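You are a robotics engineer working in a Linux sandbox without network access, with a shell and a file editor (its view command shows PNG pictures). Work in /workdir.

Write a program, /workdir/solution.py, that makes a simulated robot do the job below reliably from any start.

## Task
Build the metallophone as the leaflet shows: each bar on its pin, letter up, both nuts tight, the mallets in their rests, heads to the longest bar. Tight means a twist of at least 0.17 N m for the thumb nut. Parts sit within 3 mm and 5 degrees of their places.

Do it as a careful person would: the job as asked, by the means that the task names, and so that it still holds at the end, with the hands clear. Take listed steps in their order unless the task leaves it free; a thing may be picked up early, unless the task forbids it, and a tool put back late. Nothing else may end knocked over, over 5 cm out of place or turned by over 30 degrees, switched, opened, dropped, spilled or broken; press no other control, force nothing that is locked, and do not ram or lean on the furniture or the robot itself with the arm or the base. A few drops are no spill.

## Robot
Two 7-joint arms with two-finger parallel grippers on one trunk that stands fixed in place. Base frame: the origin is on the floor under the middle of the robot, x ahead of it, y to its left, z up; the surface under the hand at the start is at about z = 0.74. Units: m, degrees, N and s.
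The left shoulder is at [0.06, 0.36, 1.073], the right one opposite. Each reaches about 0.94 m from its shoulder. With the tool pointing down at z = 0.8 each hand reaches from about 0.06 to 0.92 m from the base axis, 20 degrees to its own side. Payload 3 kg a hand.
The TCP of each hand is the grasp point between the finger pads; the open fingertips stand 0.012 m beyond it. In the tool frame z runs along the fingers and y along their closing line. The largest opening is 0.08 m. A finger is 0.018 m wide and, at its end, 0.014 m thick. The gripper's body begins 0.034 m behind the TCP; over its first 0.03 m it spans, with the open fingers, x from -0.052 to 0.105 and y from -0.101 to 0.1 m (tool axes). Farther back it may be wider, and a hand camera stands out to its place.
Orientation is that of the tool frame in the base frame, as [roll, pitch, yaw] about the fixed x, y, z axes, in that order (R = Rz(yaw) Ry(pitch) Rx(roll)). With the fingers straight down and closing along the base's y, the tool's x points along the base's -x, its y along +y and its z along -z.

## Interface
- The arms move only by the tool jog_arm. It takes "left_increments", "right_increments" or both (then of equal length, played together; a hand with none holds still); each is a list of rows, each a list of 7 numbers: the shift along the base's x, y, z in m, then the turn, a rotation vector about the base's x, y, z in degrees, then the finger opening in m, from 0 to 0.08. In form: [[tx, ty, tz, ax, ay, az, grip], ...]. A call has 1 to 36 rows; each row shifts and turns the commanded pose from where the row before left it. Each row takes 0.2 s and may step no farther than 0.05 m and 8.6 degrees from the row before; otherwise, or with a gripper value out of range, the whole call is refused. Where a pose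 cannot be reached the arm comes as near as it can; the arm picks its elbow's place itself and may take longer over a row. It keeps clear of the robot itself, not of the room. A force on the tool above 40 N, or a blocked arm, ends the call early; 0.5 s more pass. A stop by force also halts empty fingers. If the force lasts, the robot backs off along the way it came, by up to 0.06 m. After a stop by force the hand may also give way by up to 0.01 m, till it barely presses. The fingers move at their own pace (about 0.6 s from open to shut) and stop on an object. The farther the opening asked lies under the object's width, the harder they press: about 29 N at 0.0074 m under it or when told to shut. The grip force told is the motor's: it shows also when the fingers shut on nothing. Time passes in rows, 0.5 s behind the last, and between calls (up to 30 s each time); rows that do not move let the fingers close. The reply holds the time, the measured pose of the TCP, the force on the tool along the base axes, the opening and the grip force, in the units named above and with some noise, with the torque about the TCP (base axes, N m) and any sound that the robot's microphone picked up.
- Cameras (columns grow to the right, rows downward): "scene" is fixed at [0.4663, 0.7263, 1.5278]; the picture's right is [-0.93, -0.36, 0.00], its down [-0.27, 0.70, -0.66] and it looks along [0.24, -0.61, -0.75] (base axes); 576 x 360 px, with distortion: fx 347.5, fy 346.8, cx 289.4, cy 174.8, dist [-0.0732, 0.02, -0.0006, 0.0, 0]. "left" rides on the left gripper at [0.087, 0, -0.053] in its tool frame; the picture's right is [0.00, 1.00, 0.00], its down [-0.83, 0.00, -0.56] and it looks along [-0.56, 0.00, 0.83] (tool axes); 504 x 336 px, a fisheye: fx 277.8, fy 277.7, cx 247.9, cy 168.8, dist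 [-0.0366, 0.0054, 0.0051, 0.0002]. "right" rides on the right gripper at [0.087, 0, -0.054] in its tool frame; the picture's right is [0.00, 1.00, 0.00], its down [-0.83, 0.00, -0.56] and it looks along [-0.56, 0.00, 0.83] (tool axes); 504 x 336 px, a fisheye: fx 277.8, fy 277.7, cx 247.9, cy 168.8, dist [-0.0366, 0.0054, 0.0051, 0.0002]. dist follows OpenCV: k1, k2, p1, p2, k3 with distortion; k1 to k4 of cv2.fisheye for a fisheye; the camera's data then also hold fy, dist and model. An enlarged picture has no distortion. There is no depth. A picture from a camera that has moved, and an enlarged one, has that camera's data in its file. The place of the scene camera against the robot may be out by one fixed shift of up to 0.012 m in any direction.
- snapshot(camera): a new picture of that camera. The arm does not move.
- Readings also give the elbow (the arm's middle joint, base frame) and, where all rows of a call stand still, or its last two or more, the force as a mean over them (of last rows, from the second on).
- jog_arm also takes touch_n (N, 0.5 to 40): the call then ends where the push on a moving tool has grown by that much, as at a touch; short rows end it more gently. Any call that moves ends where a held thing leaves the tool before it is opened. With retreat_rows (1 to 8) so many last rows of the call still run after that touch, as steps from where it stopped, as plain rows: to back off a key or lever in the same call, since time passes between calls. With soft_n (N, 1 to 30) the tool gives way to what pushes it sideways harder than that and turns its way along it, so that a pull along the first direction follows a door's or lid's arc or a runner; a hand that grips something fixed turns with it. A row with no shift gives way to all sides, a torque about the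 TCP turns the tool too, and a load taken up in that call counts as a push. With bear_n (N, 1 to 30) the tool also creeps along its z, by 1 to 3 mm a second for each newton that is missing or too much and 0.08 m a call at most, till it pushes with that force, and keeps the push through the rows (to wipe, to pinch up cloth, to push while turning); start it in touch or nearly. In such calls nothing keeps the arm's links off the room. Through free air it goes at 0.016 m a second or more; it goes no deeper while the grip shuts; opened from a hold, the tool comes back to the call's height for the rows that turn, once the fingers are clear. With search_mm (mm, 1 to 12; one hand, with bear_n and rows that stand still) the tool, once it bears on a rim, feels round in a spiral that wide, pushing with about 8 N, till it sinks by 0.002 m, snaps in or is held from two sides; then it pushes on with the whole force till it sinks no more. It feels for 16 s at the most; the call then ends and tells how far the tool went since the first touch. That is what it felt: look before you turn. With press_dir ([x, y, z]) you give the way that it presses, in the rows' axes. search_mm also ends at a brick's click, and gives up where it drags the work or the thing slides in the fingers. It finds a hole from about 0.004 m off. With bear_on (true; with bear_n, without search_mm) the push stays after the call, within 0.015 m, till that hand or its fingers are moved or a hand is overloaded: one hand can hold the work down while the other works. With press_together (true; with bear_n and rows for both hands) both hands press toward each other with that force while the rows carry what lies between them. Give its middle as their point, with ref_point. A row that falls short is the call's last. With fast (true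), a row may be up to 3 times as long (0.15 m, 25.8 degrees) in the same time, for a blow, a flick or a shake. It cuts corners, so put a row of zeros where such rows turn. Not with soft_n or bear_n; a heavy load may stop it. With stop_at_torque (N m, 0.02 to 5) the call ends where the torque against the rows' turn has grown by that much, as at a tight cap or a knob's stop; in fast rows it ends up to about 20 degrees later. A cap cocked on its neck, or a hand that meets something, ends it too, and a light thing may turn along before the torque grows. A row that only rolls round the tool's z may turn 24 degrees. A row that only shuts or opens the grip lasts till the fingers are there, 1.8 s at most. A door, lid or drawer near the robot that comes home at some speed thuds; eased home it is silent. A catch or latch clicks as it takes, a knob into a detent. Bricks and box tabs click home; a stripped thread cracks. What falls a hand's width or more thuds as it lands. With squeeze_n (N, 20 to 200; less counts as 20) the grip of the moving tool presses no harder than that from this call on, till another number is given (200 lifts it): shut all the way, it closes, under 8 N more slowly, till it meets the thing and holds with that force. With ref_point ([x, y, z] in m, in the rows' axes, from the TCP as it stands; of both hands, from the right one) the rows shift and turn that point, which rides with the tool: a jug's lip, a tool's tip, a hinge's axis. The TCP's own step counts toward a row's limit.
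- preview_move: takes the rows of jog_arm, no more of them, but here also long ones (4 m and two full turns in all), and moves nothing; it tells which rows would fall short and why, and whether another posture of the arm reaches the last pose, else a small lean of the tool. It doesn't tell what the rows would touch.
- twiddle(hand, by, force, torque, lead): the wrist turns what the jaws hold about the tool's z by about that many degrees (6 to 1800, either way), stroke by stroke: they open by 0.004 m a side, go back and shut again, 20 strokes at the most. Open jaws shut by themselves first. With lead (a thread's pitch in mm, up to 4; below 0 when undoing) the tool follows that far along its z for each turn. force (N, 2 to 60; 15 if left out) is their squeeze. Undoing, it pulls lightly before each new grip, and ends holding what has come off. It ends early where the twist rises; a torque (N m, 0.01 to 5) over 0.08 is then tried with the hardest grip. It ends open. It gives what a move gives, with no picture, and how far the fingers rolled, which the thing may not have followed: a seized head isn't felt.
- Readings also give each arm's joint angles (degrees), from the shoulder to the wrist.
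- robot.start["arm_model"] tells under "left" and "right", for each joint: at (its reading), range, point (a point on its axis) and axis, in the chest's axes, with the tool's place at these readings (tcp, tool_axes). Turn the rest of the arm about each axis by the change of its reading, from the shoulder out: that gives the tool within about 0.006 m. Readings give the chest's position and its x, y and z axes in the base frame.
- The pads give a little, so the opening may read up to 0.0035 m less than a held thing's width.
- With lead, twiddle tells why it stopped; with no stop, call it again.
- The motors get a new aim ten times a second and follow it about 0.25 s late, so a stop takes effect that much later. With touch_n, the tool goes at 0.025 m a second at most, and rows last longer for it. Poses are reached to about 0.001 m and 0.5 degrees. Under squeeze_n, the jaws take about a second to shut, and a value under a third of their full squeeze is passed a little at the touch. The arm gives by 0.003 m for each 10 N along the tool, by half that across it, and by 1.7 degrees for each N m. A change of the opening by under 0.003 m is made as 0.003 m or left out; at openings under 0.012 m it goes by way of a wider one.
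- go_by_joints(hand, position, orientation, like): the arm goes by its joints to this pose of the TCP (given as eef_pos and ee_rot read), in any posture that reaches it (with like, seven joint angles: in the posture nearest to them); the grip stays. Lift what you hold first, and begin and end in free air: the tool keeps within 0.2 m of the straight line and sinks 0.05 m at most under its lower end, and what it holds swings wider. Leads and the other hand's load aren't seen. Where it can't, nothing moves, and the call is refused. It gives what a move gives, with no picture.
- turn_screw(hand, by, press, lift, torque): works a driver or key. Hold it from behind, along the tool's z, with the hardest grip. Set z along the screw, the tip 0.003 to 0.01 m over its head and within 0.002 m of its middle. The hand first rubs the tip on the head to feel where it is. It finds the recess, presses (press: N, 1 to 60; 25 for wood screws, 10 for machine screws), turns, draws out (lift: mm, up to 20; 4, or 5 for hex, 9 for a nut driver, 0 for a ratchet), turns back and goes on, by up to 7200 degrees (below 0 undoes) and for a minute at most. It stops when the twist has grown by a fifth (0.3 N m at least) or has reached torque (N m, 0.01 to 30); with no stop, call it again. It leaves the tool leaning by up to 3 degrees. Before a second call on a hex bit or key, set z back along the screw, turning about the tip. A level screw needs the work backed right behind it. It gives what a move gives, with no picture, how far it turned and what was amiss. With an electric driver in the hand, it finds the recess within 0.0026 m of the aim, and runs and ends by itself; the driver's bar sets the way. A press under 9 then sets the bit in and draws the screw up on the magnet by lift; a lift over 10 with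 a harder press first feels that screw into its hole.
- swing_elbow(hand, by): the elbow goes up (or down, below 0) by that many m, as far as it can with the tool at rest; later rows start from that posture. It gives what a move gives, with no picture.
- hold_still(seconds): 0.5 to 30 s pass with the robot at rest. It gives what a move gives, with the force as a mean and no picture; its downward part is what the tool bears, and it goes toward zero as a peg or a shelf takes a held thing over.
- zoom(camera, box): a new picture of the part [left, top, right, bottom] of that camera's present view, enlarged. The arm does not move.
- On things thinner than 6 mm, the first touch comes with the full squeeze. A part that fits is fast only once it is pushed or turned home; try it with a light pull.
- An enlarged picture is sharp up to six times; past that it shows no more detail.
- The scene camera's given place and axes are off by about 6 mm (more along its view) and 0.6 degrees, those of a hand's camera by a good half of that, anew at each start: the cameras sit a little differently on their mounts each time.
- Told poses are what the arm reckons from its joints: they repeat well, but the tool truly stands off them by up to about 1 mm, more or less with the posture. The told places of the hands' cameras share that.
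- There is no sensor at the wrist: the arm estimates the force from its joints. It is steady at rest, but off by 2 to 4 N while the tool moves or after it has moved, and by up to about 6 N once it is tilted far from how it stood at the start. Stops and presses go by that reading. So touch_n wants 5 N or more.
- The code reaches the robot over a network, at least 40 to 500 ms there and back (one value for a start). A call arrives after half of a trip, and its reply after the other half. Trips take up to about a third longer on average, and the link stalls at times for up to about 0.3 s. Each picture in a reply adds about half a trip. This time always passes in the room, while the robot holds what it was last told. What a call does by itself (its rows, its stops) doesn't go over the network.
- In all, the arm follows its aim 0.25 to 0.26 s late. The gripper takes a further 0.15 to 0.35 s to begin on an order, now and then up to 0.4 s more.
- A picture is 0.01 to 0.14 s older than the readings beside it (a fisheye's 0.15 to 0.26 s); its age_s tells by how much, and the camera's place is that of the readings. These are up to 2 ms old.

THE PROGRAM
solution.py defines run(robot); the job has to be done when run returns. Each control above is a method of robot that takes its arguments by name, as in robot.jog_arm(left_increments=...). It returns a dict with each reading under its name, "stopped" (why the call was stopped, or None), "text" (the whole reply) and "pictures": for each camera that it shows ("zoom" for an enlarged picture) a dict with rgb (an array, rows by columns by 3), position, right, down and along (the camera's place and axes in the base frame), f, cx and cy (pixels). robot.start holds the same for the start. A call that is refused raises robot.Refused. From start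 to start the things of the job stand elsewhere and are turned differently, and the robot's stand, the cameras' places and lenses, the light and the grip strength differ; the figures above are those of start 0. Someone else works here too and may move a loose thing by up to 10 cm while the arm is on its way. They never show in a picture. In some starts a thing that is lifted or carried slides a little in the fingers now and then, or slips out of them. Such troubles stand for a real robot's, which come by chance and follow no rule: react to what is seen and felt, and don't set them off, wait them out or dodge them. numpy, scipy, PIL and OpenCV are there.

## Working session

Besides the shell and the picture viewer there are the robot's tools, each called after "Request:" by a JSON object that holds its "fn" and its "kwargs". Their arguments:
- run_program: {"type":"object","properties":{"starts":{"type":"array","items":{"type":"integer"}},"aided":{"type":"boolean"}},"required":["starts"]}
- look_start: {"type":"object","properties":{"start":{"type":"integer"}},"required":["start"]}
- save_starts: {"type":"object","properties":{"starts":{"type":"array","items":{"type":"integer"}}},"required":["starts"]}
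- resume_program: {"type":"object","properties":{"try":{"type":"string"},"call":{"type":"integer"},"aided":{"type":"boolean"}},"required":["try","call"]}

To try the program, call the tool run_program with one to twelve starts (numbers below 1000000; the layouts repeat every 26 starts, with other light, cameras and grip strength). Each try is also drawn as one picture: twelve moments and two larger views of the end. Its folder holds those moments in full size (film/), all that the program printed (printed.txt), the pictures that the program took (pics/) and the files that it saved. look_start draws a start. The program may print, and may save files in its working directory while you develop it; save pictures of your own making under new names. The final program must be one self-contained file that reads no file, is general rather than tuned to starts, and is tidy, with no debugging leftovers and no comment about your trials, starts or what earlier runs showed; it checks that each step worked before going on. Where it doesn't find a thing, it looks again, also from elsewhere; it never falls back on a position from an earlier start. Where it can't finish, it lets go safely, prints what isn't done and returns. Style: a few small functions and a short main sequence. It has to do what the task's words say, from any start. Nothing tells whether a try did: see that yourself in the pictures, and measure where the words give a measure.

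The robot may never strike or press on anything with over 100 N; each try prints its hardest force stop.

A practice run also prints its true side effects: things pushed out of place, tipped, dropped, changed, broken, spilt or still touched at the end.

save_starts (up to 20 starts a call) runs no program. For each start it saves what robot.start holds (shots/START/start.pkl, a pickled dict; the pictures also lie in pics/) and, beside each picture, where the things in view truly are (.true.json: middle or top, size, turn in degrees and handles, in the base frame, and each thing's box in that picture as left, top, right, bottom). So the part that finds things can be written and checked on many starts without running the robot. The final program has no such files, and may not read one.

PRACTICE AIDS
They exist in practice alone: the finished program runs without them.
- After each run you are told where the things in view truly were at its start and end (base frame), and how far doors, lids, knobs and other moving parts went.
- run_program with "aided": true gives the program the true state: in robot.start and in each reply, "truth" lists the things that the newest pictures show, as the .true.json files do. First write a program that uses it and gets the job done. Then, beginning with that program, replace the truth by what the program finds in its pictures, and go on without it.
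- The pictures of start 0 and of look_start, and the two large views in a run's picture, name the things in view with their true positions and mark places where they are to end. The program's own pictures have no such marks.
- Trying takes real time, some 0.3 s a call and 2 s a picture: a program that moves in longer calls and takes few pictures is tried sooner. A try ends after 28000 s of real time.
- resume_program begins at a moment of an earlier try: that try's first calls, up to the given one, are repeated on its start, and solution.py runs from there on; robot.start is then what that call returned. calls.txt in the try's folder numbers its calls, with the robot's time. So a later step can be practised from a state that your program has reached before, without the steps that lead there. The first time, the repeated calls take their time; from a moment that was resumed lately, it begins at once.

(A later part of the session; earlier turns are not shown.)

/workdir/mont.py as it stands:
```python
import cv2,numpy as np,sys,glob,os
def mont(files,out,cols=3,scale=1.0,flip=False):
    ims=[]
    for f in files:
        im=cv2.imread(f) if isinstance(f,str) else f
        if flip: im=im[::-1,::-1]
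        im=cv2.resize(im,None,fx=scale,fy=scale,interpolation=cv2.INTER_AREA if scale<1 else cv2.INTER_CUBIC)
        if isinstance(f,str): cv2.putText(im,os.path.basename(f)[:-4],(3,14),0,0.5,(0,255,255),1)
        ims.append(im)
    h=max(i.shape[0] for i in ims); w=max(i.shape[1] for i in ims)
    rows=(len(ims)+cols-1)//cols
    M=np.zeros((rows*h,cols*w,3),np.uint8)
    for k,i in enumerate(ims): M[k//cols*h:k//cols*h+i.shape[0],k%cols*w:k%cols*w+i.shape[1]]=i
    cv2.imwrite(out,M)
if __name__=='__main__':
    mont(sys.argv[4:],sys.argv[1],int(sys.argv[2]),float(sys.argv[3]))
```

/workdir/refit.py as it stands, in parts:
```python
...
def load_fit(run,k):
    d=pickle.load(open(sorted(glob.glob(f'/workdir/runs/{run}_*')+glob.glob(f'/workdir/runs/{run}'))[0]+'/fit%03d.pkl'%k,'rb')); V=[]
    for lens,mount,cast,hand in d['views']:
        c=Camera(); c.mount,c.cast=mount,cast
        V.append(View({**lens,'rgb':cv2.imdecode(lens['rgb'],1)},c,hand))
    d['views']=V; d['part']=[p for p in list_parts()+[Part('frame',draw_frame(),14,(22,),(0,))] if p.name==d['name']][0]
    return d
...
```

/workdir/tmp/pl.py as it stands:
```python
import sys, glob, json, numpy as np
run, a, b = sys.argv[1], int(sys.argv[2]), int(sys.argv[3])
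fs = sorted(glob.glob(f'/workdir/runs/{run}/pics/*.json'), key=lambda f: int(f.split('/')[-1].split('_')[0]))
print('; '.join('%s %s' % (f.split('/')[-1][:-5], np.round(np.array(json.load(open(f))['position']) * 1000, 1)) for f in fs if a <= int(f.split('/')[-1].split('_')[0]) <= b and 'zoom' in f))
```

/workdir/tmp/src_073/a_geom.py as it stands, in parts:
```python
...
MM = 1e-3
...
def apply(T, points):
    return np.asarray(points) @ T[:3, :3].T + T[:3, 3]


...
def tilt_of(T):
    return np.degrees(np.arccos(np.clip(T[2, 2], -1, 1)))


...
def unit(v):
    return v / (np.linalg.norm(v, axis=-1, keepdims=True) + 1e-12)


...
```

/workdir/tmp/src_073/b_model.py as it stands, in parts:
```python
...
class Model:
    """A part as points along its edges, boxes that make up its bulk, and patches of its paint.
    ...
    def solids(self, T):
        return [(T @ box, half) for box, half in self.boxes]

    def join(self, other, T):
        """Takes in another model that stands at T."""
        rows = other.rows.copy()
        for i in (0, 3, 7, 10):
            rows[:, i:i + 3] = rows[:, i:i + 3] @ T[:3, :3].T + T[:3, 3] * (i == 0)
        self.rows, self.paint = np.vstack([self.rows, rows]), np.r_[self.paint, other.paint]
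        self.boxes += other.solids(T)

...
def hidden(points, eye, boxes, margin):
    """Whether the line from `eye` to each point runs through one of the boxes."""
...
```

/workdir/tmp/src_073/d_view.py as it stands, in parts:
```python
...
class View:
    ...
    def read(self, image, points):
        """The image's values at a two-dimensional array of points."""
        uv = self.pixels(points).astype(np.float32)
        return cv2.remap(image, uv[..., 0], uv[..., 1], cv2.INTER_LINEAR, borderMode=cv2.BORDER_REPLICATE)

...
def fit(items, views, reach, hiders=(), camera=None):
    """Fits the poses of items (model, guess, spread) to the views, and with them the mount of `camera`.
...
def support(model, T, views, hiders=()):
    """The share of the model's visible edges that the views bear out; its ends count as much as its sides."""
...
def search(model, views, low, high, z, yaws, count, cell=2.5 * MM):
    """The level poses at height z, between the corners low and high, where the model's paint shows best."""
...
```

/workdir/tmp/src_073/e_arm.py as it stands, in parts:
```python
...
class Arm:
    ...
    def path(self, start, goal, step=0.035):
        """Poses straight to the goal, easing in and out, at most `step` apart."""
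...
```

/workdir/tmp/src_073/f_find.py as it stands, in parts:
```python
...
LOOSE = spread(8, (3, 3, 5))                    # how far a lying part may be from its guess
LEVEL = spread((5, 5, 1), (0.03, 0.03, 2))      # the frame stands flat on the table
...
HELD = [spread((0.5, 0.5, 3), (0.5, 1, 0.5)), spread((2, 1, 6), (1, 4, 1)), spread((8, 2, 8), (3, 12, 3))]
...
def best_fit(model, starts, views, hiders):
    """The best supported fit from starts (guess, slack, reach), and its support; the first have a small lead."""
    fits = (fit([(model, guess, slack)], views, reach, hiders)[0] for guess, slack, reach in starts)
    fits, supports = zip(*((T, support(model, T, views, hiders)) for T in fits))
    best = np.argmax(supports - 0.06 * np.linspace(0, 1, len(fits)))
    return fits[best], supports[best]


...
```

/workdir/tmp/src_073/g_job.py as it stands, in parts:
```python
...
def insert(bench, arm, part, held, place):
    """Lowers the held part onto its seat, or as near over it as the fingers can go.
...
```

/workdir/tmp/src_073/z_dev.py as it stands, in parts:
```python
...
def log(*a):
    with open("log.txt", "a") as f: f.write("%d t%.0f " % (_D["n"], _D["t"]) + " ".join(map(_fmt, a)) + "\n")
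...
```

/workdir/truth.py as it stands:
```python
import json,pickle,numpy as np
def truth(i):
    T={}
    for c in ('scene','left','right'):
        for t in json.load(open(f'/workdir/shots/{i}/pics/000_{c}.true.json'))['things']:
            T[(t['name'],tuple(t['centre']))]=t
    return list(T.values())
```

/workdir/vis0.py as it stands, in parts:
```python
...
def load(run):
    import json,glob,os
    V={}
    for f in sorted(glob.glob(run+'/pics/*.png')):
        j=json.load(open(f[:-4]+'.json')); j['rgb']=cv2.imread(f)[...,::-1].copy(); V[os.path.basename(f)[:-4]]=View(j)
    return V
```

```bash
cd /workdir && cp tmp/final_073.py solution.py; for s in 132 134 126; do echo == $s; grep -E "held|gripped|lowered|MISHAP|=====" runs/076_start$s/log.txt | sed -n '/red bar/,$p' | cut -c1-130 | grep -v gripped | awk '/=====/{printf "\n%s %s: ", $4,$5; next} /held/{printf "%s %s %s; ", $4,$6,$7; next} /lowered/{printf "L; "} /MISHAP/{print}'; done; echo; sed -n '/===== teal/,$p' runs/076_start126/log.txt | grep -v -E "frame|pin rail" | cut -c1-170 | head -40
```

```text
== 132

red bar: [-4.7 -11.0|0.0 22.0; [-5.0 -11.5|-0.0 22.0; [-4.8 -11.1|-0.0 22.0; L; 
orange bar: [0.2 -11.3|0.0 -0.1; [0.1 -11.4|0.0 -0.1; [0.0 -11.3|0.1 -0.1; L; 
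yellow bar: [-2.3 -11.6|0.0 12.1; [-2.3 -11.1|0.1 12.0; [-2.3 -11.6|0.0 12.0; L; 
green bar: [-0.0 -13.9|-0.0 0.1; [-0.2 -14.1|-0.1 0.1; [-0.0 -14.0|-0.0 -0.0; L; 
teal bar: [-2.8 -12.1|-0.0 12.2; [-2.8 -12.2|-0.0 12.1; [-2.8 -12.4|-0.0 12.1; [-2.6 -12.2|-0.0 12.1; L; == 134

red bar: [-1.9 -11.6|0.0 11.9; [0.7 -12.7|-0.0 0.3; [0.8 -12.2|0.0 0.3; [0.9 -12.4|0.0 0.4; L; 
orange bar: [-0.5 -11.2|-0.0 -0.0; [-0.3 -11.0|-0.0 0.2; [-0.4 -11.1|-0.0 0.1; L; 
yellow bar: [-2.4 -12.2|0.0 12.2; [-2.6 -11.7|0.0 13.1; [-2.5 -11.4|0.0 13.1; L; 
green bar: [-3.1 -12.2|0.0 11.7; [-3.3 -12.3|0.0 11.7; [-3.0 -12.6|0.0 11.7; L; 
teal bar: [-3.0 -12.7|0.0 12.0; [-2.7 -12.6|0.0 12.2; [-2.7 -12.1|0.0 12.2; L; == 126

red bar: [-3.0 -12.3|0.0 11.9; [0.1 -13.7|0.0 0.3; [0.0 -13.6|0.0 -0.0; [0.0 -13.1|0.0 -0.1; L; 
orange bar: [-0.1 -11.2|0.0 0.0; [-0.1 -11.3|0.0 0.1; [-0.4 -11.4|0.0 -0.0; L; 
yellow bar: [-3.1 -11.8|0.0 12.1; [-3.2 -12.1|0.1 12.1; [-3.1 -12.1|0.1 12.1; L; 
green bar: [-2.7 -12.0|-0.0 11.2; [-2.9 -12.2|-0.0 11.1; [-2.5 -11.8|-0.0 11.2; L; 
teal bar: [-2.0 -8.9|0.2 16.3; [-3.0 -11.5|0.1 12.6; [-1.9 -8.3|0.0 16.3; L; [-2.1 -8.6|-0.0 16.4; [-1.8 -8.2|-0.0 16.4; [-2.0 -8.5|-0.0 16.4; [-3.2 -11.8|-0.1 12.3; L; [-3.1 -11.7|-0.1 12.2; [-2.2 -8.4|-0.2 16.9; [-3.2 -11.8|-0.3 12.5; L; [-2.8 -11.7|-0.3 12.4; [-1.8 -8.7|-0.4 15.8; [-2.1 -9.1|-0.4 15.7; L; 
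252 t529 ===== teal bar
252 t529 CHECKPOINT 252
252 t529 choose teal bar 15 left [0.0 0.0 12.2|0.0 -12.0 0.0] [717.3 57.6 788.6|0.0 -0.0 -0.0] [3.6 17.9 -23.4 104.2 8.4 59.4 -23.2]
257 t548   fit#63 teal bar 0.91 [857.6 384.2 752.8|-1.2 -0.1 0.3] d (-1.7 -0.9 -0.3 0.1 -0.9 0.4) err (-0.4 -0.7 -1.2) tilt 0
260 t554   fit#64 teal bar 0.81 [857.8 384.4 752.7|-0.8 -0.1 0.3] d (0.2 0.2 -0.1 0.4 -0.1 0) err (-0.2 -0.5 -1.3) tilt 0
260 t554 letter teal bar (0.15 0.01 0.07 0.01 0.17 0.01 0.2 0.01)
263 t562 gripped 0.0242 [-2.7 0.1 -11.7|-0.5 12.0 -0.1] (0.1 -0 -0.3 -0.3 -0.1 0.2) (0.1 -2.6 1.5)
269 t570   fit#65 teal bar 0.9 [717.1 57.0 825.7|0.1 4.2 0.1] d (0.1 -0.9 2.8 0.1 4.3 0.3) err (0.4 -1 1.7) tilt 0
269 t570 held [-2.0 -0.9 -8.9|0.2 16.3 0.3]
269 t570 align 1.16 (-1.27 0.14 38.1 0.27 3.83 -0.2)
272 t576   fit#68 teal bar 0.98 [717.6 57.0 805.4|0.0 -3.3 -0.1] d (-0.3 0.5 -2.7 -0 -3.6 -0.3) err (-0.5 0 -0.6) tilt 4
272 t576 held [-3.0 -0.4 -11.5|0.1 12.6 0.0]
272 t576 align 0.57 (-0.55 -0.05 17.84 0.21 -3.61 -0.45)
276 t582   fit#71 teal bar 0.86 [718.5 56.5 799.0|-0.2 4.1 0.9] d (0.5 -0.5 3.3 -0.2 3.7 0.5) err (0.7 -0.5 2) tilt 0
276 t582 held [-1.9 -0.8 -8.3|0.0 16.3 0.6]
276 t582 lowered 8.0 (0.3 -0.6 11.45 -0.06 3.77 0.53) (0.1 -2.5 1.6)
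279 t586   fit#72 teal bar 0.86 [718.4 56.6 822.1|-0.2 4.2 1.0] d (-0.1 -0.1 -0.4 -0 0.1 -0) err (0.6 -0.4 2.1) tilt 0
279 t586 held [-2.1 -0.9 -8.6|-0.0 16.4 0.5]
279 t586 align 0.37 (0.09 -0.33 34.65 -0.08 3.83 0.65)
282 t590   fit#75 teal bar 0.86 [717.8 56.5 807.8|-0.3 0.6 0.5] d (0.1 0.2 0.5 -0 0.1 0.1) err (-0.2 -0.5 2.8) tilt 4
282 t590 held [-1.8 -0.7 -8.2|-0.0 16.4 0.6]
282 t590 align 0.83 (-0.55 -0.76 20.12 -0.1 0.29 0.07)
286 t596   fit#78 teal bar 0.85 [718.0 57.1 807.0|-0.1 0.2 0.4] d (-0.1 -0.2 -0.3 0 0 -0.1) err (0.1 -0.9 2) tilt 4
286 t596 held [-2.0 -0.9 -8.5|-0.0 16.4 0.5]
286 t596 align 0.66 (-0.12 0.54 19.57 0.1 -0.08 0.1)
288 t603 STOP jog_arm stopped in row 5 (left hand): the force on the tool changed by as much as was asked; the c
290 t603   fit#81 teal bar 0.96 [719.3 56.8 795.7|0.0 -3.9 0.1] d (-0.2 0.4 -3.6 -0 -4.1 -0.4) err (0.1 -0.2 -1.3) tilt 4
290 t603 held [-3.2 -0.5 -11.8|-0.1 12.3 0.2]
290 t603 lowered 11.0 (1.22 0.28 8.3 0.18 -4.18 -0.24) (-1.1 -1.3 0.9)
293 t606   fit#82 teal bar 0.87 [719.3 57.1 816.0|-0.1 -4.0 -0.0] d (0.1 -0.3 0.2 0 -0.2 -0.1) err (0.1 0.1 -1) tilt 4
293 t606 held [-3.1 -0.8 -11.7|-0.1 12.2 0.1]
293 t606 align 1.02 (0.72 0.43 28.26 0.09 -4.36 -0.41)
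296 t610   fit#85 teal bar 0.84 [718.1 56.1 811.3|-0.5 5.0 1.1] d (0.2 -0.1 3.4 -0.2 4.7 0.7) err (0.4 -0.9 2.3) tilt 0
296 t610 held [-2.2 -0.9 -8.4|-0.2 16.9 0.7]
296 t610 align 0.7 (-0.05 -0.76 23.94 -0.33 4.69 0.75)
300 t617   fit#88 teal bar 1.0 [717.1 57.1 795.5|-0.0 -3.9 -0.2] d (0 0.3 -3.6 -0 -4.5 -0.4) err (-0.1 0.1 -1.5) tilt 4
300 t617 held [-3.2 -0.6 -11.8|-0.3 12.5 0.3]
300 t617 lowered 11.5 (-1 0.3 8.06 0.11 -4.18 -0.58) (-0.7 -1.7 2.9)
303 t620   fit#89 teal bar 0.97 [717.1 57.4 815.2|-0.2 -4.2 -0.2] d (0.4 -0.1 0.2 0 -0.1 -0) err (-0.1 -0.6 -0.8) tilt 5
303 t620 held [-2.8 -0.6 -11.7|-0.3 12.4 0.3]
```

```bash
cd /workdir && python3 - <<'E'
import cv2, numpy as np
a=[cv2.imread(f'runs/076_start126/fit{n:03d}.jpg') for n in (65,68)]
cv2.imwrite('tmp/m.png', cv2.resize(np.vstack([x[:420] for x in a]),None,fx=1.6,fy=1.6,interpolation=cv2.INTER_CUBIC))
E
cat tmp/x3.py | head -40; ls runs/*/fit*.pkl | awk -F/ '{print $2}' | sort | uniq -c
```

```text
from refit import *
import re,types
def draw_tray(h=14):
    m = Model()
    m.box("grey", (0, 0, h/2), (385, 215, h), step=8, flat=True)
    m.boxes=[]
    m.patch("grey", (0, 0, h), (385, 215), margin=8)
    return m
ims=[]
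for run in sorted(glob.glob('runs/041_*')+glob.glob('runs/044_*')):
    i=int(run.split('start')[1]); V=overview_of(run)
    L=open(run+'/log.txt').read()
    for side in ('left','right'):
        m=re.search(r'calibrate %s \(([^)]*)\)'%side,L)
        (V[0] if side=='left' else V[-1]).camera.mount=twist(np.array(m.group(1).split(),float)*spread(1,1))
    TT=[t for t in truth(i%26)]
    G=[pose((*t['centre'][:2],TABLE),t['yaw']+90) for t in TT if 'tray' in t['name']]
    G=sorted(G,key=lambda T:-T[1,3])
    rel=[]
    for g in G:
        bars=[t['centre'] for t in TT if 'bar' in t['name'] and abs(t['centre'][1]-g[1,3])<0.12]
        rel.append((apply(inv(g),np.mean(bars,0))[:2]*1000).round().tolist() + [len(bars)])
    m=draw_tray(); out=[]
    for lo,hi in (((0.66,0.2),(0.86,0.6)),((0.66,-0.45),(0.86,-0.05))):
        sc,T=search(m,V,lo,hi,TABLE,np.arange(-10,10.1,1.5),1)[0]
        T2=fit([(m,T,spread((8,8,3),(0.03,0.03,2)))],V,9)[0]
        g=min(G,key=lambda g:np.linalg.norm((g-T2)[:2,3]))
        out.append((round(float(sc),2),(gap(g,T2)/spread(1,1))[[0,1,2,5]].round(1).tolist(),round(support(m,T2,V),2)))
    print(i,rel,out,flush=True)
    244 025_start0
    571 025_start13
    226 025_start17
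    164 025_start5
    181 027_start0
    172 027_start13
    190 027_start3
    162 027_start5
     45 029_start5
     63 030_start5
    190 031_start1
    201 031_start12
    161 031_start16
    209 031_start2
    216 031_start23
    180 031_start24
    177 031_start6
    176 031_start8
      2 032_start16
      2 033_start16
      2 034_start16
      2 035_start16
      5 036_start16
     16 037_start16
     17 038_start16
    194 039_start10
    184 039_start11
    189 039_start14
    191 039_start15
    177 039_start17
    211 039_start18
    211 039_start19
    197 039_start4
     15 039_start7
    210 039_start9
    141 040_start16
    191 040_start18
    186 040_start20
    202 040_start21
    188 040_start22
    190 040_start25
    199 040_start5
    173 040_start7
    221 041_start26
     26 041_start27
    173 041_start28
    188 041_start29
    199 041_start30
    190 041_start31
    189 041_start32
    187 041_start33
    181 041_start34
    198 041_start35
    126 041_start36
    191 041_start43
     19 042_start36
     50 043_start30
    198 044_start1
    283 044_start12
    223 044_start14
    240 044_start2
    233 044_start20
    217 044_start22
    220 044_start24
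    218 044_start25
    133 044_start27
    507 044_start3
      7 044_start6
    254 044_start8
    194 045_start44
    195 045_start45
    223 045_start46
    191 045_start47
    182 045_start48
    202 045_start49
    196 045_start50
    189 045_start51
    185 045_start52
    194 045_start53
    179 045_start54
    181 045_start55
    182 046_start1
    148 046_start12
    183 046_start14
      6 046_start2
    227 046_start20
    197 046_start22
    209 046_start24
    207 046_start25
    543 046_start3
      6 046_start50
    265 046_start6
    239 046_start8
     18 051_start6
     19 052_start14
      4 053_start24
     19 054_start3
     17 055_start24
     16 056_start3
     20 063_start3
     97 076_start126
     77 076_start132
     73 076_start134
```

View /workdir/tmp/m.png

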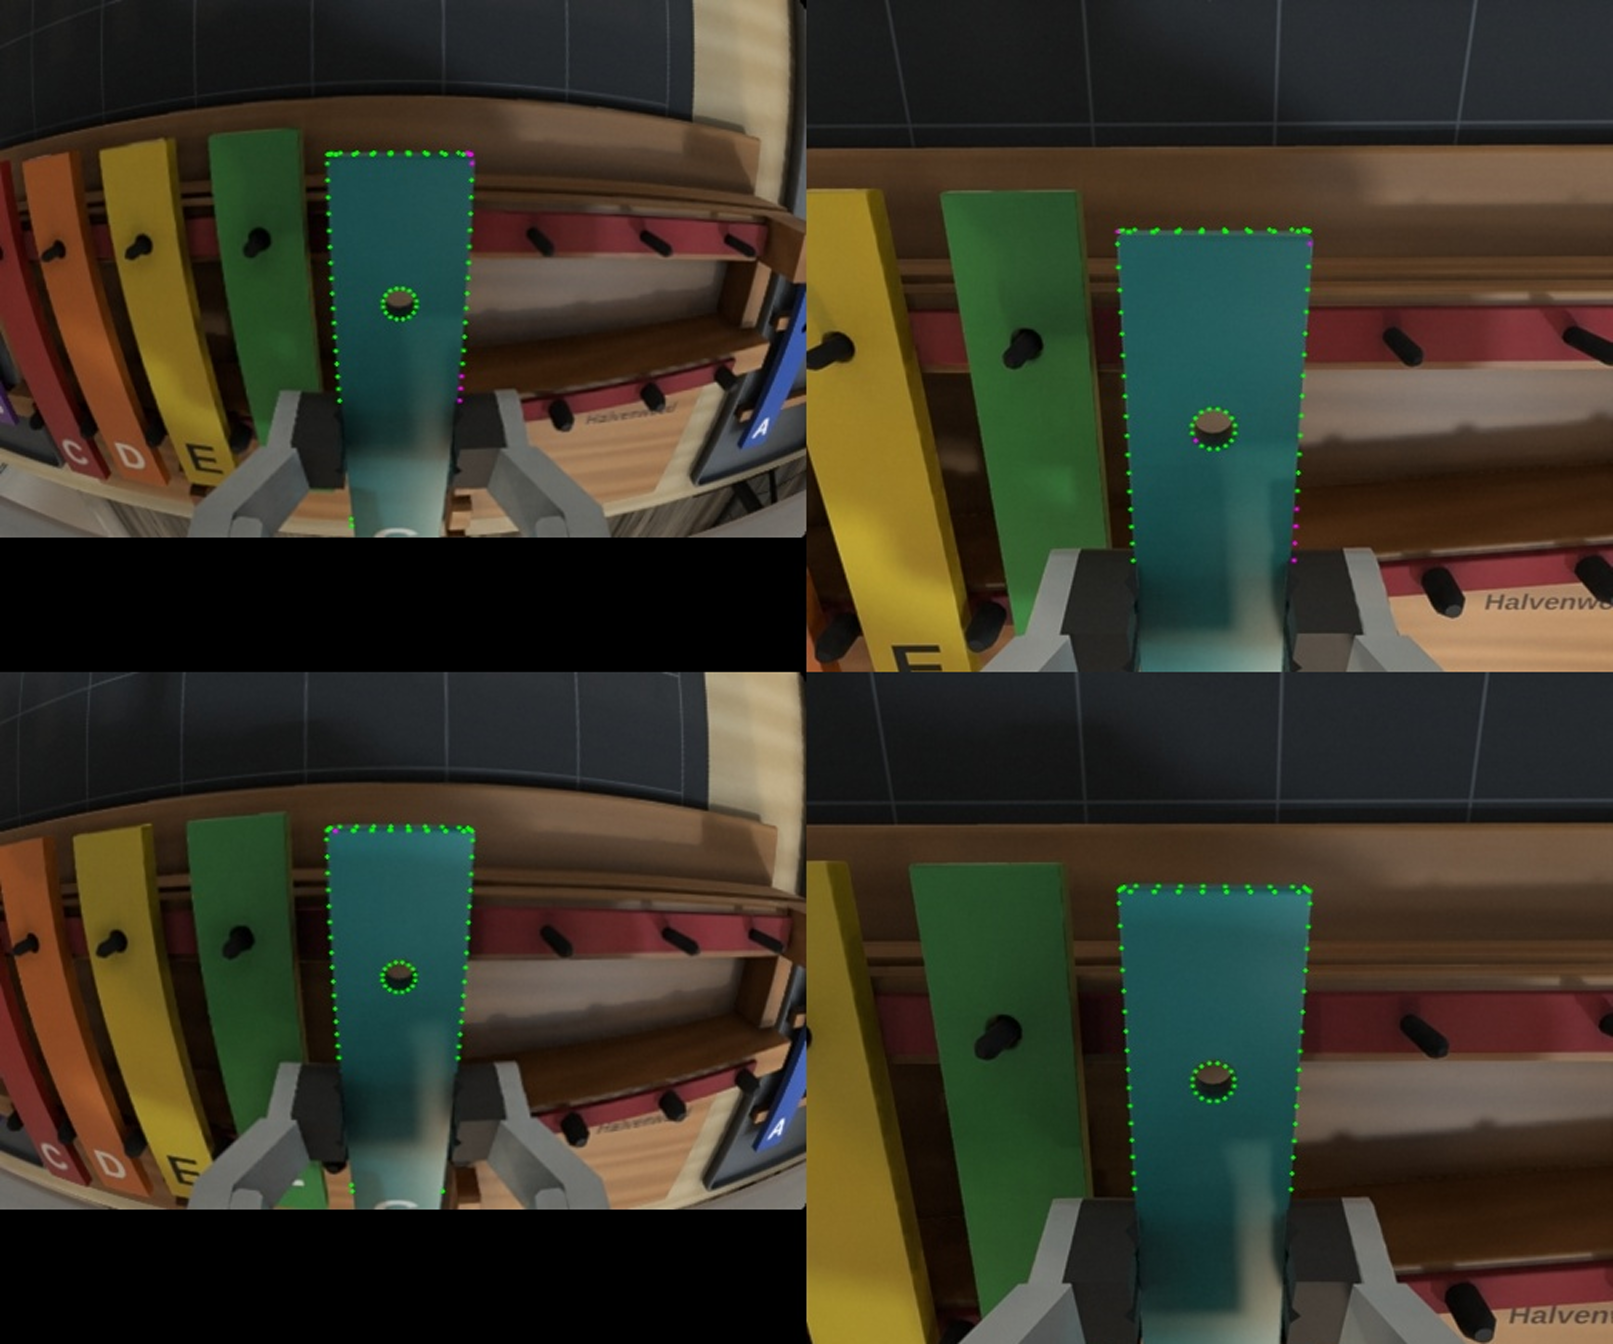

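```bash
cd /workdir && cat refit.py | head -50; nproc
```

```text
from dev import *
import dev
def load_fit(run,k):
    d=pickle.load(open(sorted(glob.glob(f'/workdir/runs/{run}_*')+glob.glob(f'/workdir/runs/{run}'))[0]+'/fit%03d.pkl'%k,'rb')); V=[]
    for lens,mount,cast,hand in d['views']:
        c=Camera(); c.mount,c.cast=mount,cast
        V.append(View({**lens,'rgb':cv2.imdecode(lens['rgb'],1)},c,hand))
    d['views']=V; d['part']=[p for p in list_parts()+[Part('frame',draw_frame(),14,(22,),(0,))] if p.name==d['name']][0]
    return d
def overlay(v,model,T,hiders=(),gain=1.0):
    im=np.clip(v.lens['rgb'][...,::-1]*gain,0,255).astype(np.uint8).copy()
    pl,out,off,cl,px=find_edges(v,model,T,0.0015,hiders)
    for p,o,c,x in zip(v.pixels(pl),off,cl,px):
        cv2.circle(im,tuple(int(q) for q in np.round(p*16)),10,(0,255,0) if abs(o)<2.5e-4+.6*x and c>.3 else (255,0,255) if c>.3 else (0,200,255),-1,cv2.LINE_AA,4)
    return cv2.copyMakeBorder(im,0,max(0,504-im.shape[0]),0,max(0,504-im.shape[1]),0)[:504,:504]
def sheet(ims,n=3):
    ims=list(ims)
    while len(ims)%n and len(ims)>n: ims.append(ims[0]*0)
    cv2.imwrite('/workdir/tmp/m.png',np.vstack([np.hstack(ims[i:i+n]) for i in range(0,len(ims),n)]))
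if __name__=='__main__':
    d=load_fit(sys.argv[1],int(sys.argv[2])); print([round(support(d['part'].model,d['T'],[v],d['hiders']),2) for v in d['views']])
    sheet(overlay(v,d['part'].model,d['T'],d['hiders'],1.3) for v in d['views'][-6:])
2
```

```bash
cd /workdir && cat > tmp/h1.py <<'E'
import sys; sys.path.insert(0,'/workdir')
from refit import *
import re
for run in ('076_start126',):
    L=open(f'runs/{run}/log.txt').read().split('\n')
    for a,b in zip(L,L[1:]):
        m=re.search(r'fit#(\d+) teal',a)
        if m and ' held ' in b:
            d=load_fit(run,int(m.group(1))); M=d['part'].model; out=[]
            for slack,reach in ((HELD[0],0.6),(HELD[0],0.9),(HELD[0],1.4),(HELD[0],2),(HELD[1],6),(HELD[2],14)):
                T=fit([(M,d['guess'],slack)],d['views'],reach,d['hiders'])[0]
                out.append('%5.1f %.2f'%(np.degrees(-np.arcsin(T[2,0])),support(M,T,d['views'],d['hiders'])))
            t=[t for t in d['truth'] if 'teal' in t['name']][0]
            print(m.group(1),'true',t['tilt'],'guess %.1f'%np.degrees(-np.arcsin(d['guess'][2,0])),' | '.join(out))
E
cat dev.py | head -20; python3 tmp/h1.py
```

```text
import glob,os,json,pickle,sys
exec(''.join(open(f).read() for f in sorted(glob.glob('/workdir/src/[a-z]_*.py'))))
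from truth import truth
from mont import mont
def true_pose(t):
    n=t['name']; c=np.array(t['centre'],float); y=t['yaw']
    if 'bar' in n: return n.split()[0],pose(c-[0,0,.003],y+90)
    if 'frame' in n: return 'frame',pose(c-[0,0,.0445],y)
    if 'rail' in n: return 'rail',pose(c-[0,0,.0165],y)
    if 'strip' in n: return 'strip',pose(c-[0,0,.005],y)
    if 'nut' in n: return 'nut',pose(c-[0,0,.0065],0)
    if 'mallet' in n: return 'mallet',pose(c,y+180)
    return 'tray',pose(c,y)
MODELS=dict(frame=draw_frame(),rail=draw_rail(),strip=draw_strip(),nut=draw_nut(),mallet=draw_mallet(),**{c:draw_bar(c) for c in BARS})
def load_pic(path):
    d=json.load(open(path[:-4]+'.json')); d['rgb']=cv2.imread(path)[...,::-1].copy()
    return d
def overview_of(run,first=0):
    cams=dict(left=Camera(),right=Camera()); V=[]
    for f in [f for f in sorted(glob.glob(run+'/pics/*_left.png')+glob.glob(run+'/pics/*_right.png')) if '000_' not in f][first:first+5]:
65 true 0 guess -0.1  -0.0 0.70 |  -0.0 0.70 |  -0.0 0.70 |  -0.0 0.70 |   0.9 0.70 |   4.2 0.90
68 true 4 guess 0.4   0.3 0.82 |   0.3 0.82 |   0.3 0.82 |   0.3 0.82 |  -3.3 0.98 |  -4.1 0.94
71 true 0 guess 0.4   0.3 0.67 |   0.3 0.67 |   0.4 0.67 |   0.4 0.67 |  -0.2 0.67 |   4.1 0.86
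72 true 0 guess 4.1   4.1 0.86 |   4.2 0.86 |   4.2 0.86 |   4.2 0.86 |   4.7 0.87 |   5.1 0.85
75 true 4 guess 0.6   0.6 0.85 |   0.6 0.87 |   0.6 0.86 |   0.6 0.86 |   1.0 0.87 |  -4.0 0.85
78 true 4 guess 0.2   0.2 0.85 |   0.2 0.85 |   0.2 0.85 |   0.2 0.85 |  -2.6 0.80 |  -4.0 0.91
81 true 4 guess 0.2   0.3 0.83 |   0.3 0.82 |   0.3 0.83 |   0.3 0.83 |  -3.9 0.96 |  -4.3 0.96
82 true 4 guess -3.9  -4.0 0.87 |  -4.0 0.87 |  -4.0 0.88 |  -4.0 0.87 |  -4.7 0.88 |  -4.8 0.86
85 true 0 guess 0.3   0.2 0.70 |   0.2 0.72 |   0.2 0.72 |   0.2 0.72 |   0.9 0.70 |   5.0 0.84
88 true 4 guess 0.6   0.6 0.83 |   0.6 0.83 |   0.6 0.83 |   0.6 0.83 |  -3.9 1.00 |  -4.6 1.00
89 true 5 guess -4.2  -4.2 0.99 |  -4.2 0.97 |  -4.2 0.98 |  -4.2 0.97 |  -4.7 0.99 |  -4.8 0.98
92 true 0 guess -0.0   0.1 0.75 |   0.1 0.71 |   0.1 0.73 |   0.1 0.75 |   0.0 0.72 |   3.4 0.87
95 true 3 guess 0.3   0.2 0.80 |   0.2 0.80 |   0.2 0.80 |   0.2 0.80 |  -3.3 0.81 |  -3.8 0.85
```

```bash
cd /workdir && grep -n "def edges" -A 14 src/b_model.py && cat > tmp/h2.py <<'E'
import sys; sys.path.insert(0,'/workdir')
from refit import *
import dev
G=[0.0]
def edges(self, T, view, hiders=()):
    R, eye = T[:3, :3].T, view.eye
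    place, tangent = apply(T, self.rows[:, :3]), self.rows[:, 3:6] @ R
    sight = unit(place - eye)
    out = unit(np.cross(sight, tangent))
    place = place + out * self.rows[:, 6:7]
    face, beyond = (np.sum(self.rows[:, i:i + 3] @ R * sight, 1) for i in (7, 10))
    outline = beyond >= 0
    shows = view.shows(place, 6) & np.where(outline, face <= 0, np.maximum(face, beyond) < -G[0])
    for boxes, margin in ((view.hand, 2.0), (self.solids(T), -0.3), (hiders, 1.0)):
        shows[shows] = ~hidden(place[shows], eye, boxes, margin * MM)
    return place[shows], out[shows], self.paint[shows], outline[shows]
dev.Model.edges=edges
if __name__=='__main__':
    for G[0] in (0.25,0.35):
        exec(open('tmp/h1.py').read())
E
python3 tmp/h2.py
```

```text
84:    def edges(self, T, view, hiders=()):
85-        """The edge points that show in the view: place, outward direction, paint, and whether on the outline."""
86-        R, eye = T[:3, :3].T, view.eye
87-        place, tangent = apply(T, self.rows[:, :3]), self.rows[:, 3:6] @ R
88-        sight = unit(place - eye)
89-        out = unit(np.cross(sight, tangent))
90-        place = place + out * self.rows[:, 6:7]
91-        shows = view.shows(place, 6) & (np.sum(self.rows[:, 7:10] @ R * sight, 1) <= 0)
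92-        outline = np.sum(self.rows[:, 10:13] @ R * sight, 1) >= 0
93-        for boxes, margin in ((view.hand, 2.0), (self.solids(T), -0.3), (hiders, 1.0)):
94-            shows[shows] = ~hidden(place[shows], eye, boxes, margin * MM)
95-        return place[shows], out[shows], self.paint[shows], outline[shows]
96-
97-
98-def hidden(points, eye, boxes, margin):
65 true 0 guess -0.1  -0.1 0.98 |  -0.1 0.99 |  -0.1 0.99 |  -0.1 0.99 |  -0.2 0.99 |  -0.2 0.98
68 true 4 guess 0.4   0.3 0.79 |   0.3 0.79 |   0.3 0.80 |   0.3 0.80 |  -2.5 0.96 |  -3.6 0.97
71 true 0 guess 0.4   0.3 1.00 |   0.3 1.00 |   0.3 1.00 |   0.3 1.00 |  -0.3 1.00 |  -0.4 1.00
72 true 0 guess 4.1   4.0 0.92 |   4.0 0.92 |   4.0 0.92 |   4.0 0.92 |   2.7 0.96 |  -0.4 1.00
75 true 4 guess 0.6   0.5 0.86 |   0.5 0.84 |   0.5 0.84 |   0.5 0.83 |  -1.1 0.92 |  -3.3 0.99
78 true 4 guess 0.2   0.2 0.85 |   0.2 0.85 |   0.2 0.85 |   0.2 0.85 |  -1.6 1.00 |  -3.9 1.00
81 true 4 guess 0.2   0.1 0.79 |   0.1 0.79 |   0.1 0.79 |   0.1 0.79 |  -2.5 0.95 |  -4.2 0.99
82 true 4 guess -3.9  -3.9 0.99 |  -3.9 0.99 |  -3.9 0.99 |  -3.9 0.99 |  -4.2 0.96 |  -4.2 0.95
85 true 0 guess 0.3   0.2 1.00 |   0.2 1.00 |   0.2 1.00 |   0.2 1.00 |  -0.1 1.00 |  -0.2 1.00
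88 true 4 guess 0.6   0.5 0.77 |   0.5 0.78 |   0.5 0.78 |   0.5 0.76 |  -1.6 0.89 |  -4.3 0.96
89 true 5 guess -4.2  -4.2 0.98 |  -4.2 0.99 |  -4.2 0.99 |  -4.2 0.99 |  -4.6 0.95 |  -4.6 0.95
92 true 0 guess -0.0  -0.1 1.00 |  -0.1 1.00 |  -0.1 1.00 |  -0.1 1.00 |  -0.5 1.00 |  -0.6 1.00
95 true 3 guess 0.3   0.1 0.78 |   0.1 0.78 |   0.1 0.78 |   0.1 0.78 |  -2.2 0.96 |  -3.6 0.96
65 true 0 guess -0.1  -0.1 0.98 |  -0.1 0.99 |  -0.1 0.99 |  -0.1 0.99 |  -0.2 0.99 |  -0.2 0.98
68 true 4 guess 0.4   0.3 0.79 |   0.3 0.79 |   0.3 0.80 |   0.3 0.80 |  -2.5 0.96 |  -3.6 0.97
71 true 0 guess 0.4   0.3 1.00 |   0.3 1.00 |   0.3 1.00 |   0.3 1.00 |  -0.3 1.00 |  -0.4 1.00
72 true 0 guess 4.1   4.0 0.92 |   4.0 0.92 |   4.0 0.92 |   4.0 0.92 |   2.7 0.96 |  -0.4 1.00
75 true 4 guess 0.6   0.5 0.86 |   0.5 0.84 |   0.5 0.84 |   0.5 0.83 |  -1.1 0.92 |  -3.3 0.99
78 true 4 guess 0.2   0.2 0.85 |   0.2 0.85 |   0.2 0.85 |   0.2 0.85 |  -1.6 1.00 |  -3.9 1.00
81 true 4 guess 0.2   0.1 0.79 |   0.1 0.79 |   0.1 0.79 |   0.1 0.79 |  -2.5 0.95 |  -4.2 0.99
82 true 4 guess -3.9  -3.9 0.99 |  -3.9 0.99 |  -3.9 0.99 |  -3.9 0.99 |  -4.2 0.96 |  -4.2 0.95
85 true 0 guess 0.3   0.2 1.00 |   0.2 1.00 |   0.2 1.00 |   0.2 1.00 |  -0.1 1.00 |  -0.2 1.00
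88 true 4 guess 0.6   0.5 0.77 |   0.5 0.78 |   0.5 0.78 |   0.5 0.76 |  -1.6 0.89 |  -4.3 0.96
89 true 5 guess -4.2  -4.2 0.98 |  -4.2 0.99 |  -4.2 0.99 |  -4.2 0.99 |  -4.6 0.95 |  -4.6 0.95
92 true 0 guess -0.0  -0.1 1.00 |  -0.1 1.00 |  -0.1 1.00 |  -0.1 1.00 |  -0.5 1.00 |  -0.6 1.00
95 true 3 guess 0.3   0.1 0.78 |   0.1 0.78 |   0.1 0.78 |   0.1 0.78 |  -2.2 0.96 |  -3.6 0.96
```

```bash
cd /workdir && cat > tmp/h3.py <<'E'
import sys; sys.path.insert(0,'/workdir'); sys.path.insert(0,'/workdir/tmp')
from h2 import *
import re, random
cv2.setNumThreads(1)
half=int(sys.argv[1]); jobs=[]
for run in sorted(glob.glob('runs/04[456]_*')+glob.glob('runs/076_*')):
    L=open(run+'/log.txt').read().split('\n')
    for a,b in zip(L,L[1:]):
        m=re.search(r'fit#(\d+) (\D+) ([\d.]+) ',a)
        if m and os.path.exists(run+'/fit%03d.pkl'%int(m.group(1))): jobs.append((run[5:],int(m.group(1)),m.group(2).split()[-1],' held ' in b,float(m.group(3))))
random.seed(1); random.shuffle(jobs); cnt={}; sel=[]
for j in jobs:
    key=(j[2],j[3],j[4]<0.55); cnt[key]=cnt.get(key,0)+1
    if cnt[key]<=(110 if j[2]=='bar' else 50): sel.append(j)
res=[]
for run,k,kind,held,s0 in sel[half::2]:
    d=load_fit(run,k); p=d['part']; row=[]
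    near=[t for t in d['truth'] if p.kind in t['name'] and 'tray' not in t['name'] and (p.kind!='bar' or p.name.split()[0] in t['name'])]
    if not near: continue
    for G[0] in (0.0,0.25):
        slacks=HELD if held else (LEVEL if kind=='frame' else LOOSE,)*3
        T,s=best_fit(p.model,[(d['guess'],*x) for x in zip(slacks,(2,6,14) if held else (2,4,9))],d['views'],d['hiders'])
        c=apply(T,(0,0,dict(bar=3,frame=44.5,rail=16.5,strip=5,nut=6.5,mallet=0)[kind]*MM))
        t=min(near,key=lambda t:np.linalg.norm(c-t['centre']))
        e=(c-t['centre'])*1000
        row.append((s,np.hypot(*e[:2]),abs(e[2]),abs(tilt_of(T)-t['tilt']) if t['tilt']<60 and kind!='mallet' else 0))
    res.append((run,k,kind,held,row))
pickle.dump(res,open(f'tmp/h3_{half}.pkl','wb'))
E
export OMP_NUM_THREADS=1 OPENBLAS_NUM_THREADS=1; (timeout 560 python3 tmp/h3.py 0 & timeout 560 python3 tmp/h3.py 1; wait); cat > tmp/h4.py <<'E'
import pickle, numpy as np
R=pickle.load(open('tmp/h3_0.pkl','rb'))+pickle.load(open('tmp/h3_1.pkl','rb'))
for key in sorted({(r[2],r[3]) for r in R}):
    A=np.array([r[4] for r in R if (r[2],r[3])==key]); good=(A[:,:,1]<4).all(1)&(A[:,:,2]<6).all(1)
    print(key,len(A),'good',good.sum())
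    for v in (0,1):
        B=A[good,v]; print('    sup p5 %.2f med %.2f | xy med %.2f p95 %.2f | z med %.2f p95 %.2f | tilt med %.2f p95 %.2f'%(np.percentile(B[:,0],5),np.median(B[:,0]),*[f(B[:,i]) for i in (1,2,3) for f in (np.median,lambda x:np.percentile(x,95))]))
    for r in R:
        if (r[2],r[3])==key:
            a=np.array(r[4])
            if not((a[:,1]<4).all() and (a[:,2]<6).all()) and a[:,0].max()>0.38: print('      ',r[0],r[1],a.round(2).tolist())
E
python3 tmp/h4.py
```

```text
Traceback (most recent call last):
  File "/workdir/tmp/h4.py", line 2, in <module>
    R=pickle.load(open('tmp/h3_0.pkl','rb'))+pickle.load(open('tmp/h3_1.pkl','rb'))
                  ~~~~^^^^^^^^^^^^^^^^^^^^^
FileNotFoundError: [Errno 2] No such file or directory: 'tmp/h3_0.pkl'
```

```bash
cd /workdir && export OMP_NUM_THREADS=1 OPENBLAS_NUM_THREADS=1; sed -i 's/^    res.append((run,k,kind,held,row))/    res.append((run,k,kind,held,row)); pickle.dump(res,open(f"tmp\/h3_{half}.pkl","wb"))/' tmp/h3.py; (nohup python3 tmp/h3.py 0 >tmp/h3_0.txt 2>&1 &) ; (nohup python3 tmp/h3.py 1 >tmp/h3_1.txt 2>&1 &); for r in 032 033 034 035 036 037 038 048 049 050 057 058 059 060 061 062; do for d in runs/${r}_start16; do [ -d $d ] && echo $d $(wc -l < $d/log.txt) $(sed -n '/^def run/,$p' $d/solution.py | tail -1 | cut -c1-100); done; done; cut -c1-200 runs/060_start16/log.txt | head -40; python3 tmp/pl.py 064_start120 440 600
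```

```text
runs/032_start16 33 def clear_hands(bench): pass
runs/033_start16 6 def clear_hands(bench): pass
runs/034_start16 77 Arm.note = note
runs/035_start16 34 Arm.note = note
runs/036_start16 19 RESUME='/workdir/runs/031_start16/ck524.pkl'
runs/037_start16 61 RESUME='/workdir/runs/031_start16/ck524.pkl'
runs/038_start16 65 RESUME='/workdir/runs/031_start16/ck524.pkl'
runs/049_start16 L.grip(0); L.move(raised(L.aim, 0.012), 0.003); _tr(L, "lift test")
runs/050_start16 26 Arm.note = note
runs/057_start16
runs/058_start16 L.move(raised(hand, 0.02), 0.003); _tr(L, "end")
runs/059_start16 44 L.move(raised(hand, 0.02), 0.003); _tr(L, "end")
runs/060_start16 48 if nut["centre"][2] > 0.76 or abs(nut["tilt"]) > 12: break
runs/061_start16 24 L.move(raised(L.aim, 0.015), 0.003); _tr(L, "lifted")
runs/062_start16 64 if L.width < 0.023: break
4 t6 over  nut [0.574, 0.528, 0.753] yaw 180.0 tilt 0; tray [0.765, 0.453, 0.749] yaw -90.0 tilt 0 0.0338 F (1.4 3.2 -0.3) (-0.29 0.25 -0.01)
10 t13 lifted  nut [0.574, 0.529, 0.757] yaw 180.0 tilt 0; tray [0.765, 0.453, 0.751] yaw -90.0 tilt 0 0.0246 F (0.8 0 -4.2) (-0.06 -0.08 -0.02)
13 t15   + 4  nut [0.574, 0.528, 0.757] yaw 180.0 tilt 3; tray [0.765, 0.453, 0.751] yaw -90.0 tilt 0 0.0246 F (-0.9 0.3 -2.4) (-0.07 -0.44 -0.01)
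16 t18   - 4  nut [0.574, 0.528, 0.756] yaw 180.0 tilt 2; tray [0.765, 0.453, 0.751] yaw -90.0 tilt 1 0.0244 F (1.7 1.6 -4.3) (-0.01 0.36 -0.12)
19 t27   rocked  nut [0.574, 0.528, 0.754] yaw 180.0 tilt 1; tray [0.765, 0.453, 0.749] yaw -90.0 tilt 0 0.0244 F (2.6 0.7 -3.6) (-0.04 0.15 -0.06)
20 t28 STOP jog_arm stopped in row 4 (left hand): the force on the tool changed by as much as was asked; the c
23 t31 open  nut [0.574, 0.528, 0.754] yaw 180.0 tilt 0; tray [0.765, 0.453, 0.749] yaw -90.0 tilt 0 0.0343 F (2.8 0.9 -0.6) (-0.01 0.27 -0.07)
29 t37 lifted  nut [0.574, 0.528, 0.757] yaw 180.0 tilt 0; tray [0.765, 0.453, 0.75] yaw -90.0 tilt 0 0.0246 F (2.4 2.6 -3.7) (-0.35 0.34 0.04)
32 t40   + 4  nut [0.574, 0.528, 0.758] yaw 180.0 tilt 4; tray [0.765, 0.453, 0.751] yaw -90.0 tilt 1 0.0246 F (-0.5 1.5 -2.2) (-0.18 -0.18 -0.04)
35 t42   - 4  nut [0.573, 0.528, 0.758] yaw 180.0 tilt 3; tray [0.764, 0.453, 0.751] yaw -90.0 tilt 1 0.0244 F (0.8 1.6 -3.7) (-0.2 0.31 -0.03)
38 t51   rocked  nut [0.574, 0.528, 0.757] yaw 180.0 tilt 0; tray [0.765, 0.453, 0.75] yaw -90.0 tilt 0 0.0244 F (0.4 1.4 -3.9) (-0.14 -0.09 0.17)
42 t55 open  nut [0.574, 0.528, 0.754] yaw -180.0 tilt 0; tray [0.765, 0.453, 0.749] yaw -90.0 tilt 0 0.0343 F (0.1 0.9 0.5) (-0.01 -0.04 0)
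48 t61 lifted  nut [0.574, 0.527, 0.759] yaw -180.0 tilt 0; tray [0.765, 0.452, 0.751] yaw -90.0 tilt 1 0.0246 F (2.2 1.1 -3.3) (-0.1 0.21 -0.1)
51 t64   + 6  nut [0.574, 0.527, 0.759] yaw -180.0 tilt 5; tray [0.765, 0.453, 0.752] yaw -90.0 tilt 1 0.0246 F (0.7 1.2 -2.3) (-0.09 -0.08 -0.02)
54 t67   - 6  nut [0.574, 0.527, 0.759] yaw 180.0 tilt 4; tray [0.765, 0.452, 0.752] yaw -90.0 tilt 1 0.0244 F (2.4 1.4 -4.6) (-0.1 0.39 -0.1)
57 t76   rocked  nut [0.574, 0.527, 0.756] yaw -180.0 tilt 1; tray [0.765, 0.452, 0.75] yaw -90.0 tilt 0 0.0244 F (-0.1 -0.8 -3.3) (0.01 -0.15 -0.06)
58 t77 STOP jog_arm stopped in row 4 (left hand): the force on the tool changed by as much as was asked; the c
61 t79 open  nut [0.574, 0.527, 0.754] yaw -180.0 tilt 1; tray [0.765, 0.452, 0.749] yaw -90.0 tilt 0 0.0343 F (0.1 1.1 0.6) (-0.04 0.02 -0.12)
67 t85 lifted  nut [0.574, 0.527, 0.759] yaw -180.0 tilt 1; tray [0.765, 0.452, 0.752] yaw -90.0 tilt 1 0.0246 F (0.6 -1.3 -3.7) (0.14 0.05 -0.15)
70 t88   + 6  nut [0.574, 0.527, 0.76] yaw -180.0 tilt 6; tray [0.764, 0.452, 0.752] yaw -90.0 tilt 1 0.0246 F (0.5 1.2 -4.3) (-0.03 0.02 0.09)
73 t91   - 6  nut [0.574, 0.527, 0.759] yaw -180.0 tilt 1; tray [0.765, 0.452, 0.751] yaw -90.0 tilt 1 0.0246 F (1.1 0.4 -4) (-0.07 0.04 0)
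76 t100   rocked  nut [0.574, 0.527, 0.754] yaw -180.0 tilt 1; tray [0.765, 0.452, 0.749] yaw -90.0 tilt 0 0.0242 F (0.6 0.9 0.7) (0.01 0.08 -0.16)
77 t101 STOP jog_arm stopped in row 3 (left hand): the force on the tool changed by as much as was asked; the c
80 t103 open  nut [0.574, 0.527, 0.754] yaw -180.0 tilt 1; tray [0.765, 0.452, 0.749] yaw -90.0 tilt 0 0.034 F (0.3 0.3 0.8) (-0.02 0.13 -0.13)
86 t109 lifted  nut [0.574, 0.526, 0.761] yaw -180.0 tilt 1; tray [0.765, 0.452, 0.753] yaw -90.0 tilt 1 0.0246 F (1.4 2.8 -6.1) (-0.27 0.34 -0.15)
89 t112   + 8  nut [0.573, 0.527, 0.761] yaw -180.0 tilt 5; tray [0.764, 0.452, 0.753] yaw -90.0 tilt 1 0.0244 F (1 0.6 -2.4) (-0.03 -0.12 -0.14)
92 t115   - 8  nut [0.574, 0.527, 0.759] yaw 180.0 tilt 5; tray [0.766, 0.452, 0.752] yaw -90.0 tilt 1 0.0244 F (3.4 0.5 -4.3) (-0.01 0.58 -0.05)
95 t124   rocked  nut [0.574, 0.526, 0.754] yaw -180.0 tilt 3; tray [0.765, 0.451, 0.749] yaw -90.0 tilt 0 0.0242 F (4.1 1.7 4) (-0.02 0.15 0.07)
96 t125 STOP jog_arm stopped in row 3 (left hand): the force on the tool changed by as much as was asked; the c
99 t127 open  nut [0.574, 0.526, 0.754] yaw -180.0 tilt 1; tray [0.765, 0.451, 0.749] yaw -90.0 tilt 0 0.034 F (0.6 0.8 1.1) (-0.06 0.1 0.02)
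105 t134 lifted  nut [0.574, 0.526, 0.761] yaw -180.0 tilt 1; tray [0.765, 0.451, 0.752] yaw -90.0 tilt 1 0.0244 F (1.9 0.4 -2.3) (-0.04 0.19 -0.06)
108 t136   + 8  nut [0.574, 0.526, 0.761] yaw -180.0 tilt 3; tray [0.765, 0.452, 0.752] yaw -90.0 tilt 1 0.0246 F (2.6 -0.2 -4.4) (-0.27 0.23 -0.23)
111 t139   - 8  nut [0.574, 0.526, 0.759] yaw -180.0 tilt 2; tray [0.765, 0.451, 0.752] yaw -90.0 tilt 1 0.0246 F (2.3 1.4 -5.8) (-0.1 0.41 -0.2)
114 t148   rocked  nut [0.574, 0.526, 0.754] yaw -180.0 tilt 3; tray [0.765, 0.451, 0.749] yaw -90.0 tilt 0 0.0242 F (0.3 -0.7 0.9) (0.16 0.01 0.07)
115 t149 STOP jog_arm stopped in row 4 (left hand): the force on the tool changed by as much as was asked; the c
118 t151 open  nut [0.574, 0.526, 0.754] yaw -180.0 tilt 2; tray [0.765, 0.451, 0.749] yaw -90.0 tilt 0 0.034 F (0.6 -0.9 0.6) (0.1 0.07 0.05)
124 t158 lifted  nut [0.574, 0.526, 0.761] yaw -180.0 tilt 2; tray [0.765, 0.451, 0.752] yaw -90.0 tilt 1 0.0246 F (1 -1.1 -2.5) (0.24 0.11 -0.04)
127 t160   + 10  nut [0.573, 0.526, 0.759] yaw -180.0 tilt 2; tray [0.764, 0.452, 0.751] yaw -90.0 tilt 1 0.0251 F (0.6 1.9 -3.1) (-0.22 0.17 -0.09)
130 t163   - 10  nut [0.575, 0.525, 0.758] yaw -180.0 tilt 0; tray [0.766, 0.451, 0.751] yaw -90.0 tilt 1 0.0251 F (1.5 -1.8 -3.1) (0.09 0.21 0.06)
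133 t172   rocked  nut [0.574, 0.526, 0.754] yaw -180.0 tilt 2; tray [0.766, 0.451, 0.749] yaw -90.0 tilt 0 0.0242 F (-1 3.4 -1.3) (-0.15 -0.14 -0.22)
440_zoom [634.5  79.7 938.1]; 443_zoom [636.   42.5 938.3]; 447_zoom [ 509.7 -228.1  923.6]; 450_zoom [ 718.8 -217.5  923.5]; 455_zoom [ 680.  -224.9  886.6]; 458_zoom [ 679.5 -225.6  849.2]; 467_zoom [601.6  47.1 872. ]; 475_zoom [600.9  47.2 925. ]; 478_zoom [ 602.  -123.3  924.3]; 482_zoom [598.2 137.1 924.6]; 486_zoom [514.  304.3 925.9]; 489_zoom [515.2 -35.5 925. ]; 493_zoom [600.8 220.7 900.8]; 496_zoom [599.6 221.7 857.1]; 505_zoom [753.6 222.1 934.9]; 508_zoom [752.6 223.9 892. ]; 512_zoom [751.3 224.  892.2]; 516_zoom [751.9 223.9 893. ]; 525_zoom [751.3 224.3 864.1]; 531_zoom [752.5 224.3 957.5]; 534_zoom [750.7 394.6 957.4]; 537_zoom [754.8  93.9 957.2]; 541_zoom [573.5 615.  881.4]; 544_zoom [573.1 615.2 840.5]bash: runs/049_start16/log.txt: No such file or directory
bash: runs/057_start16/log.txt: No such file or directory
sed: can't read runs/057_start16/solution.py: No such file or directory
bash: runs/058_start16/log.txt: No such file or directory
```

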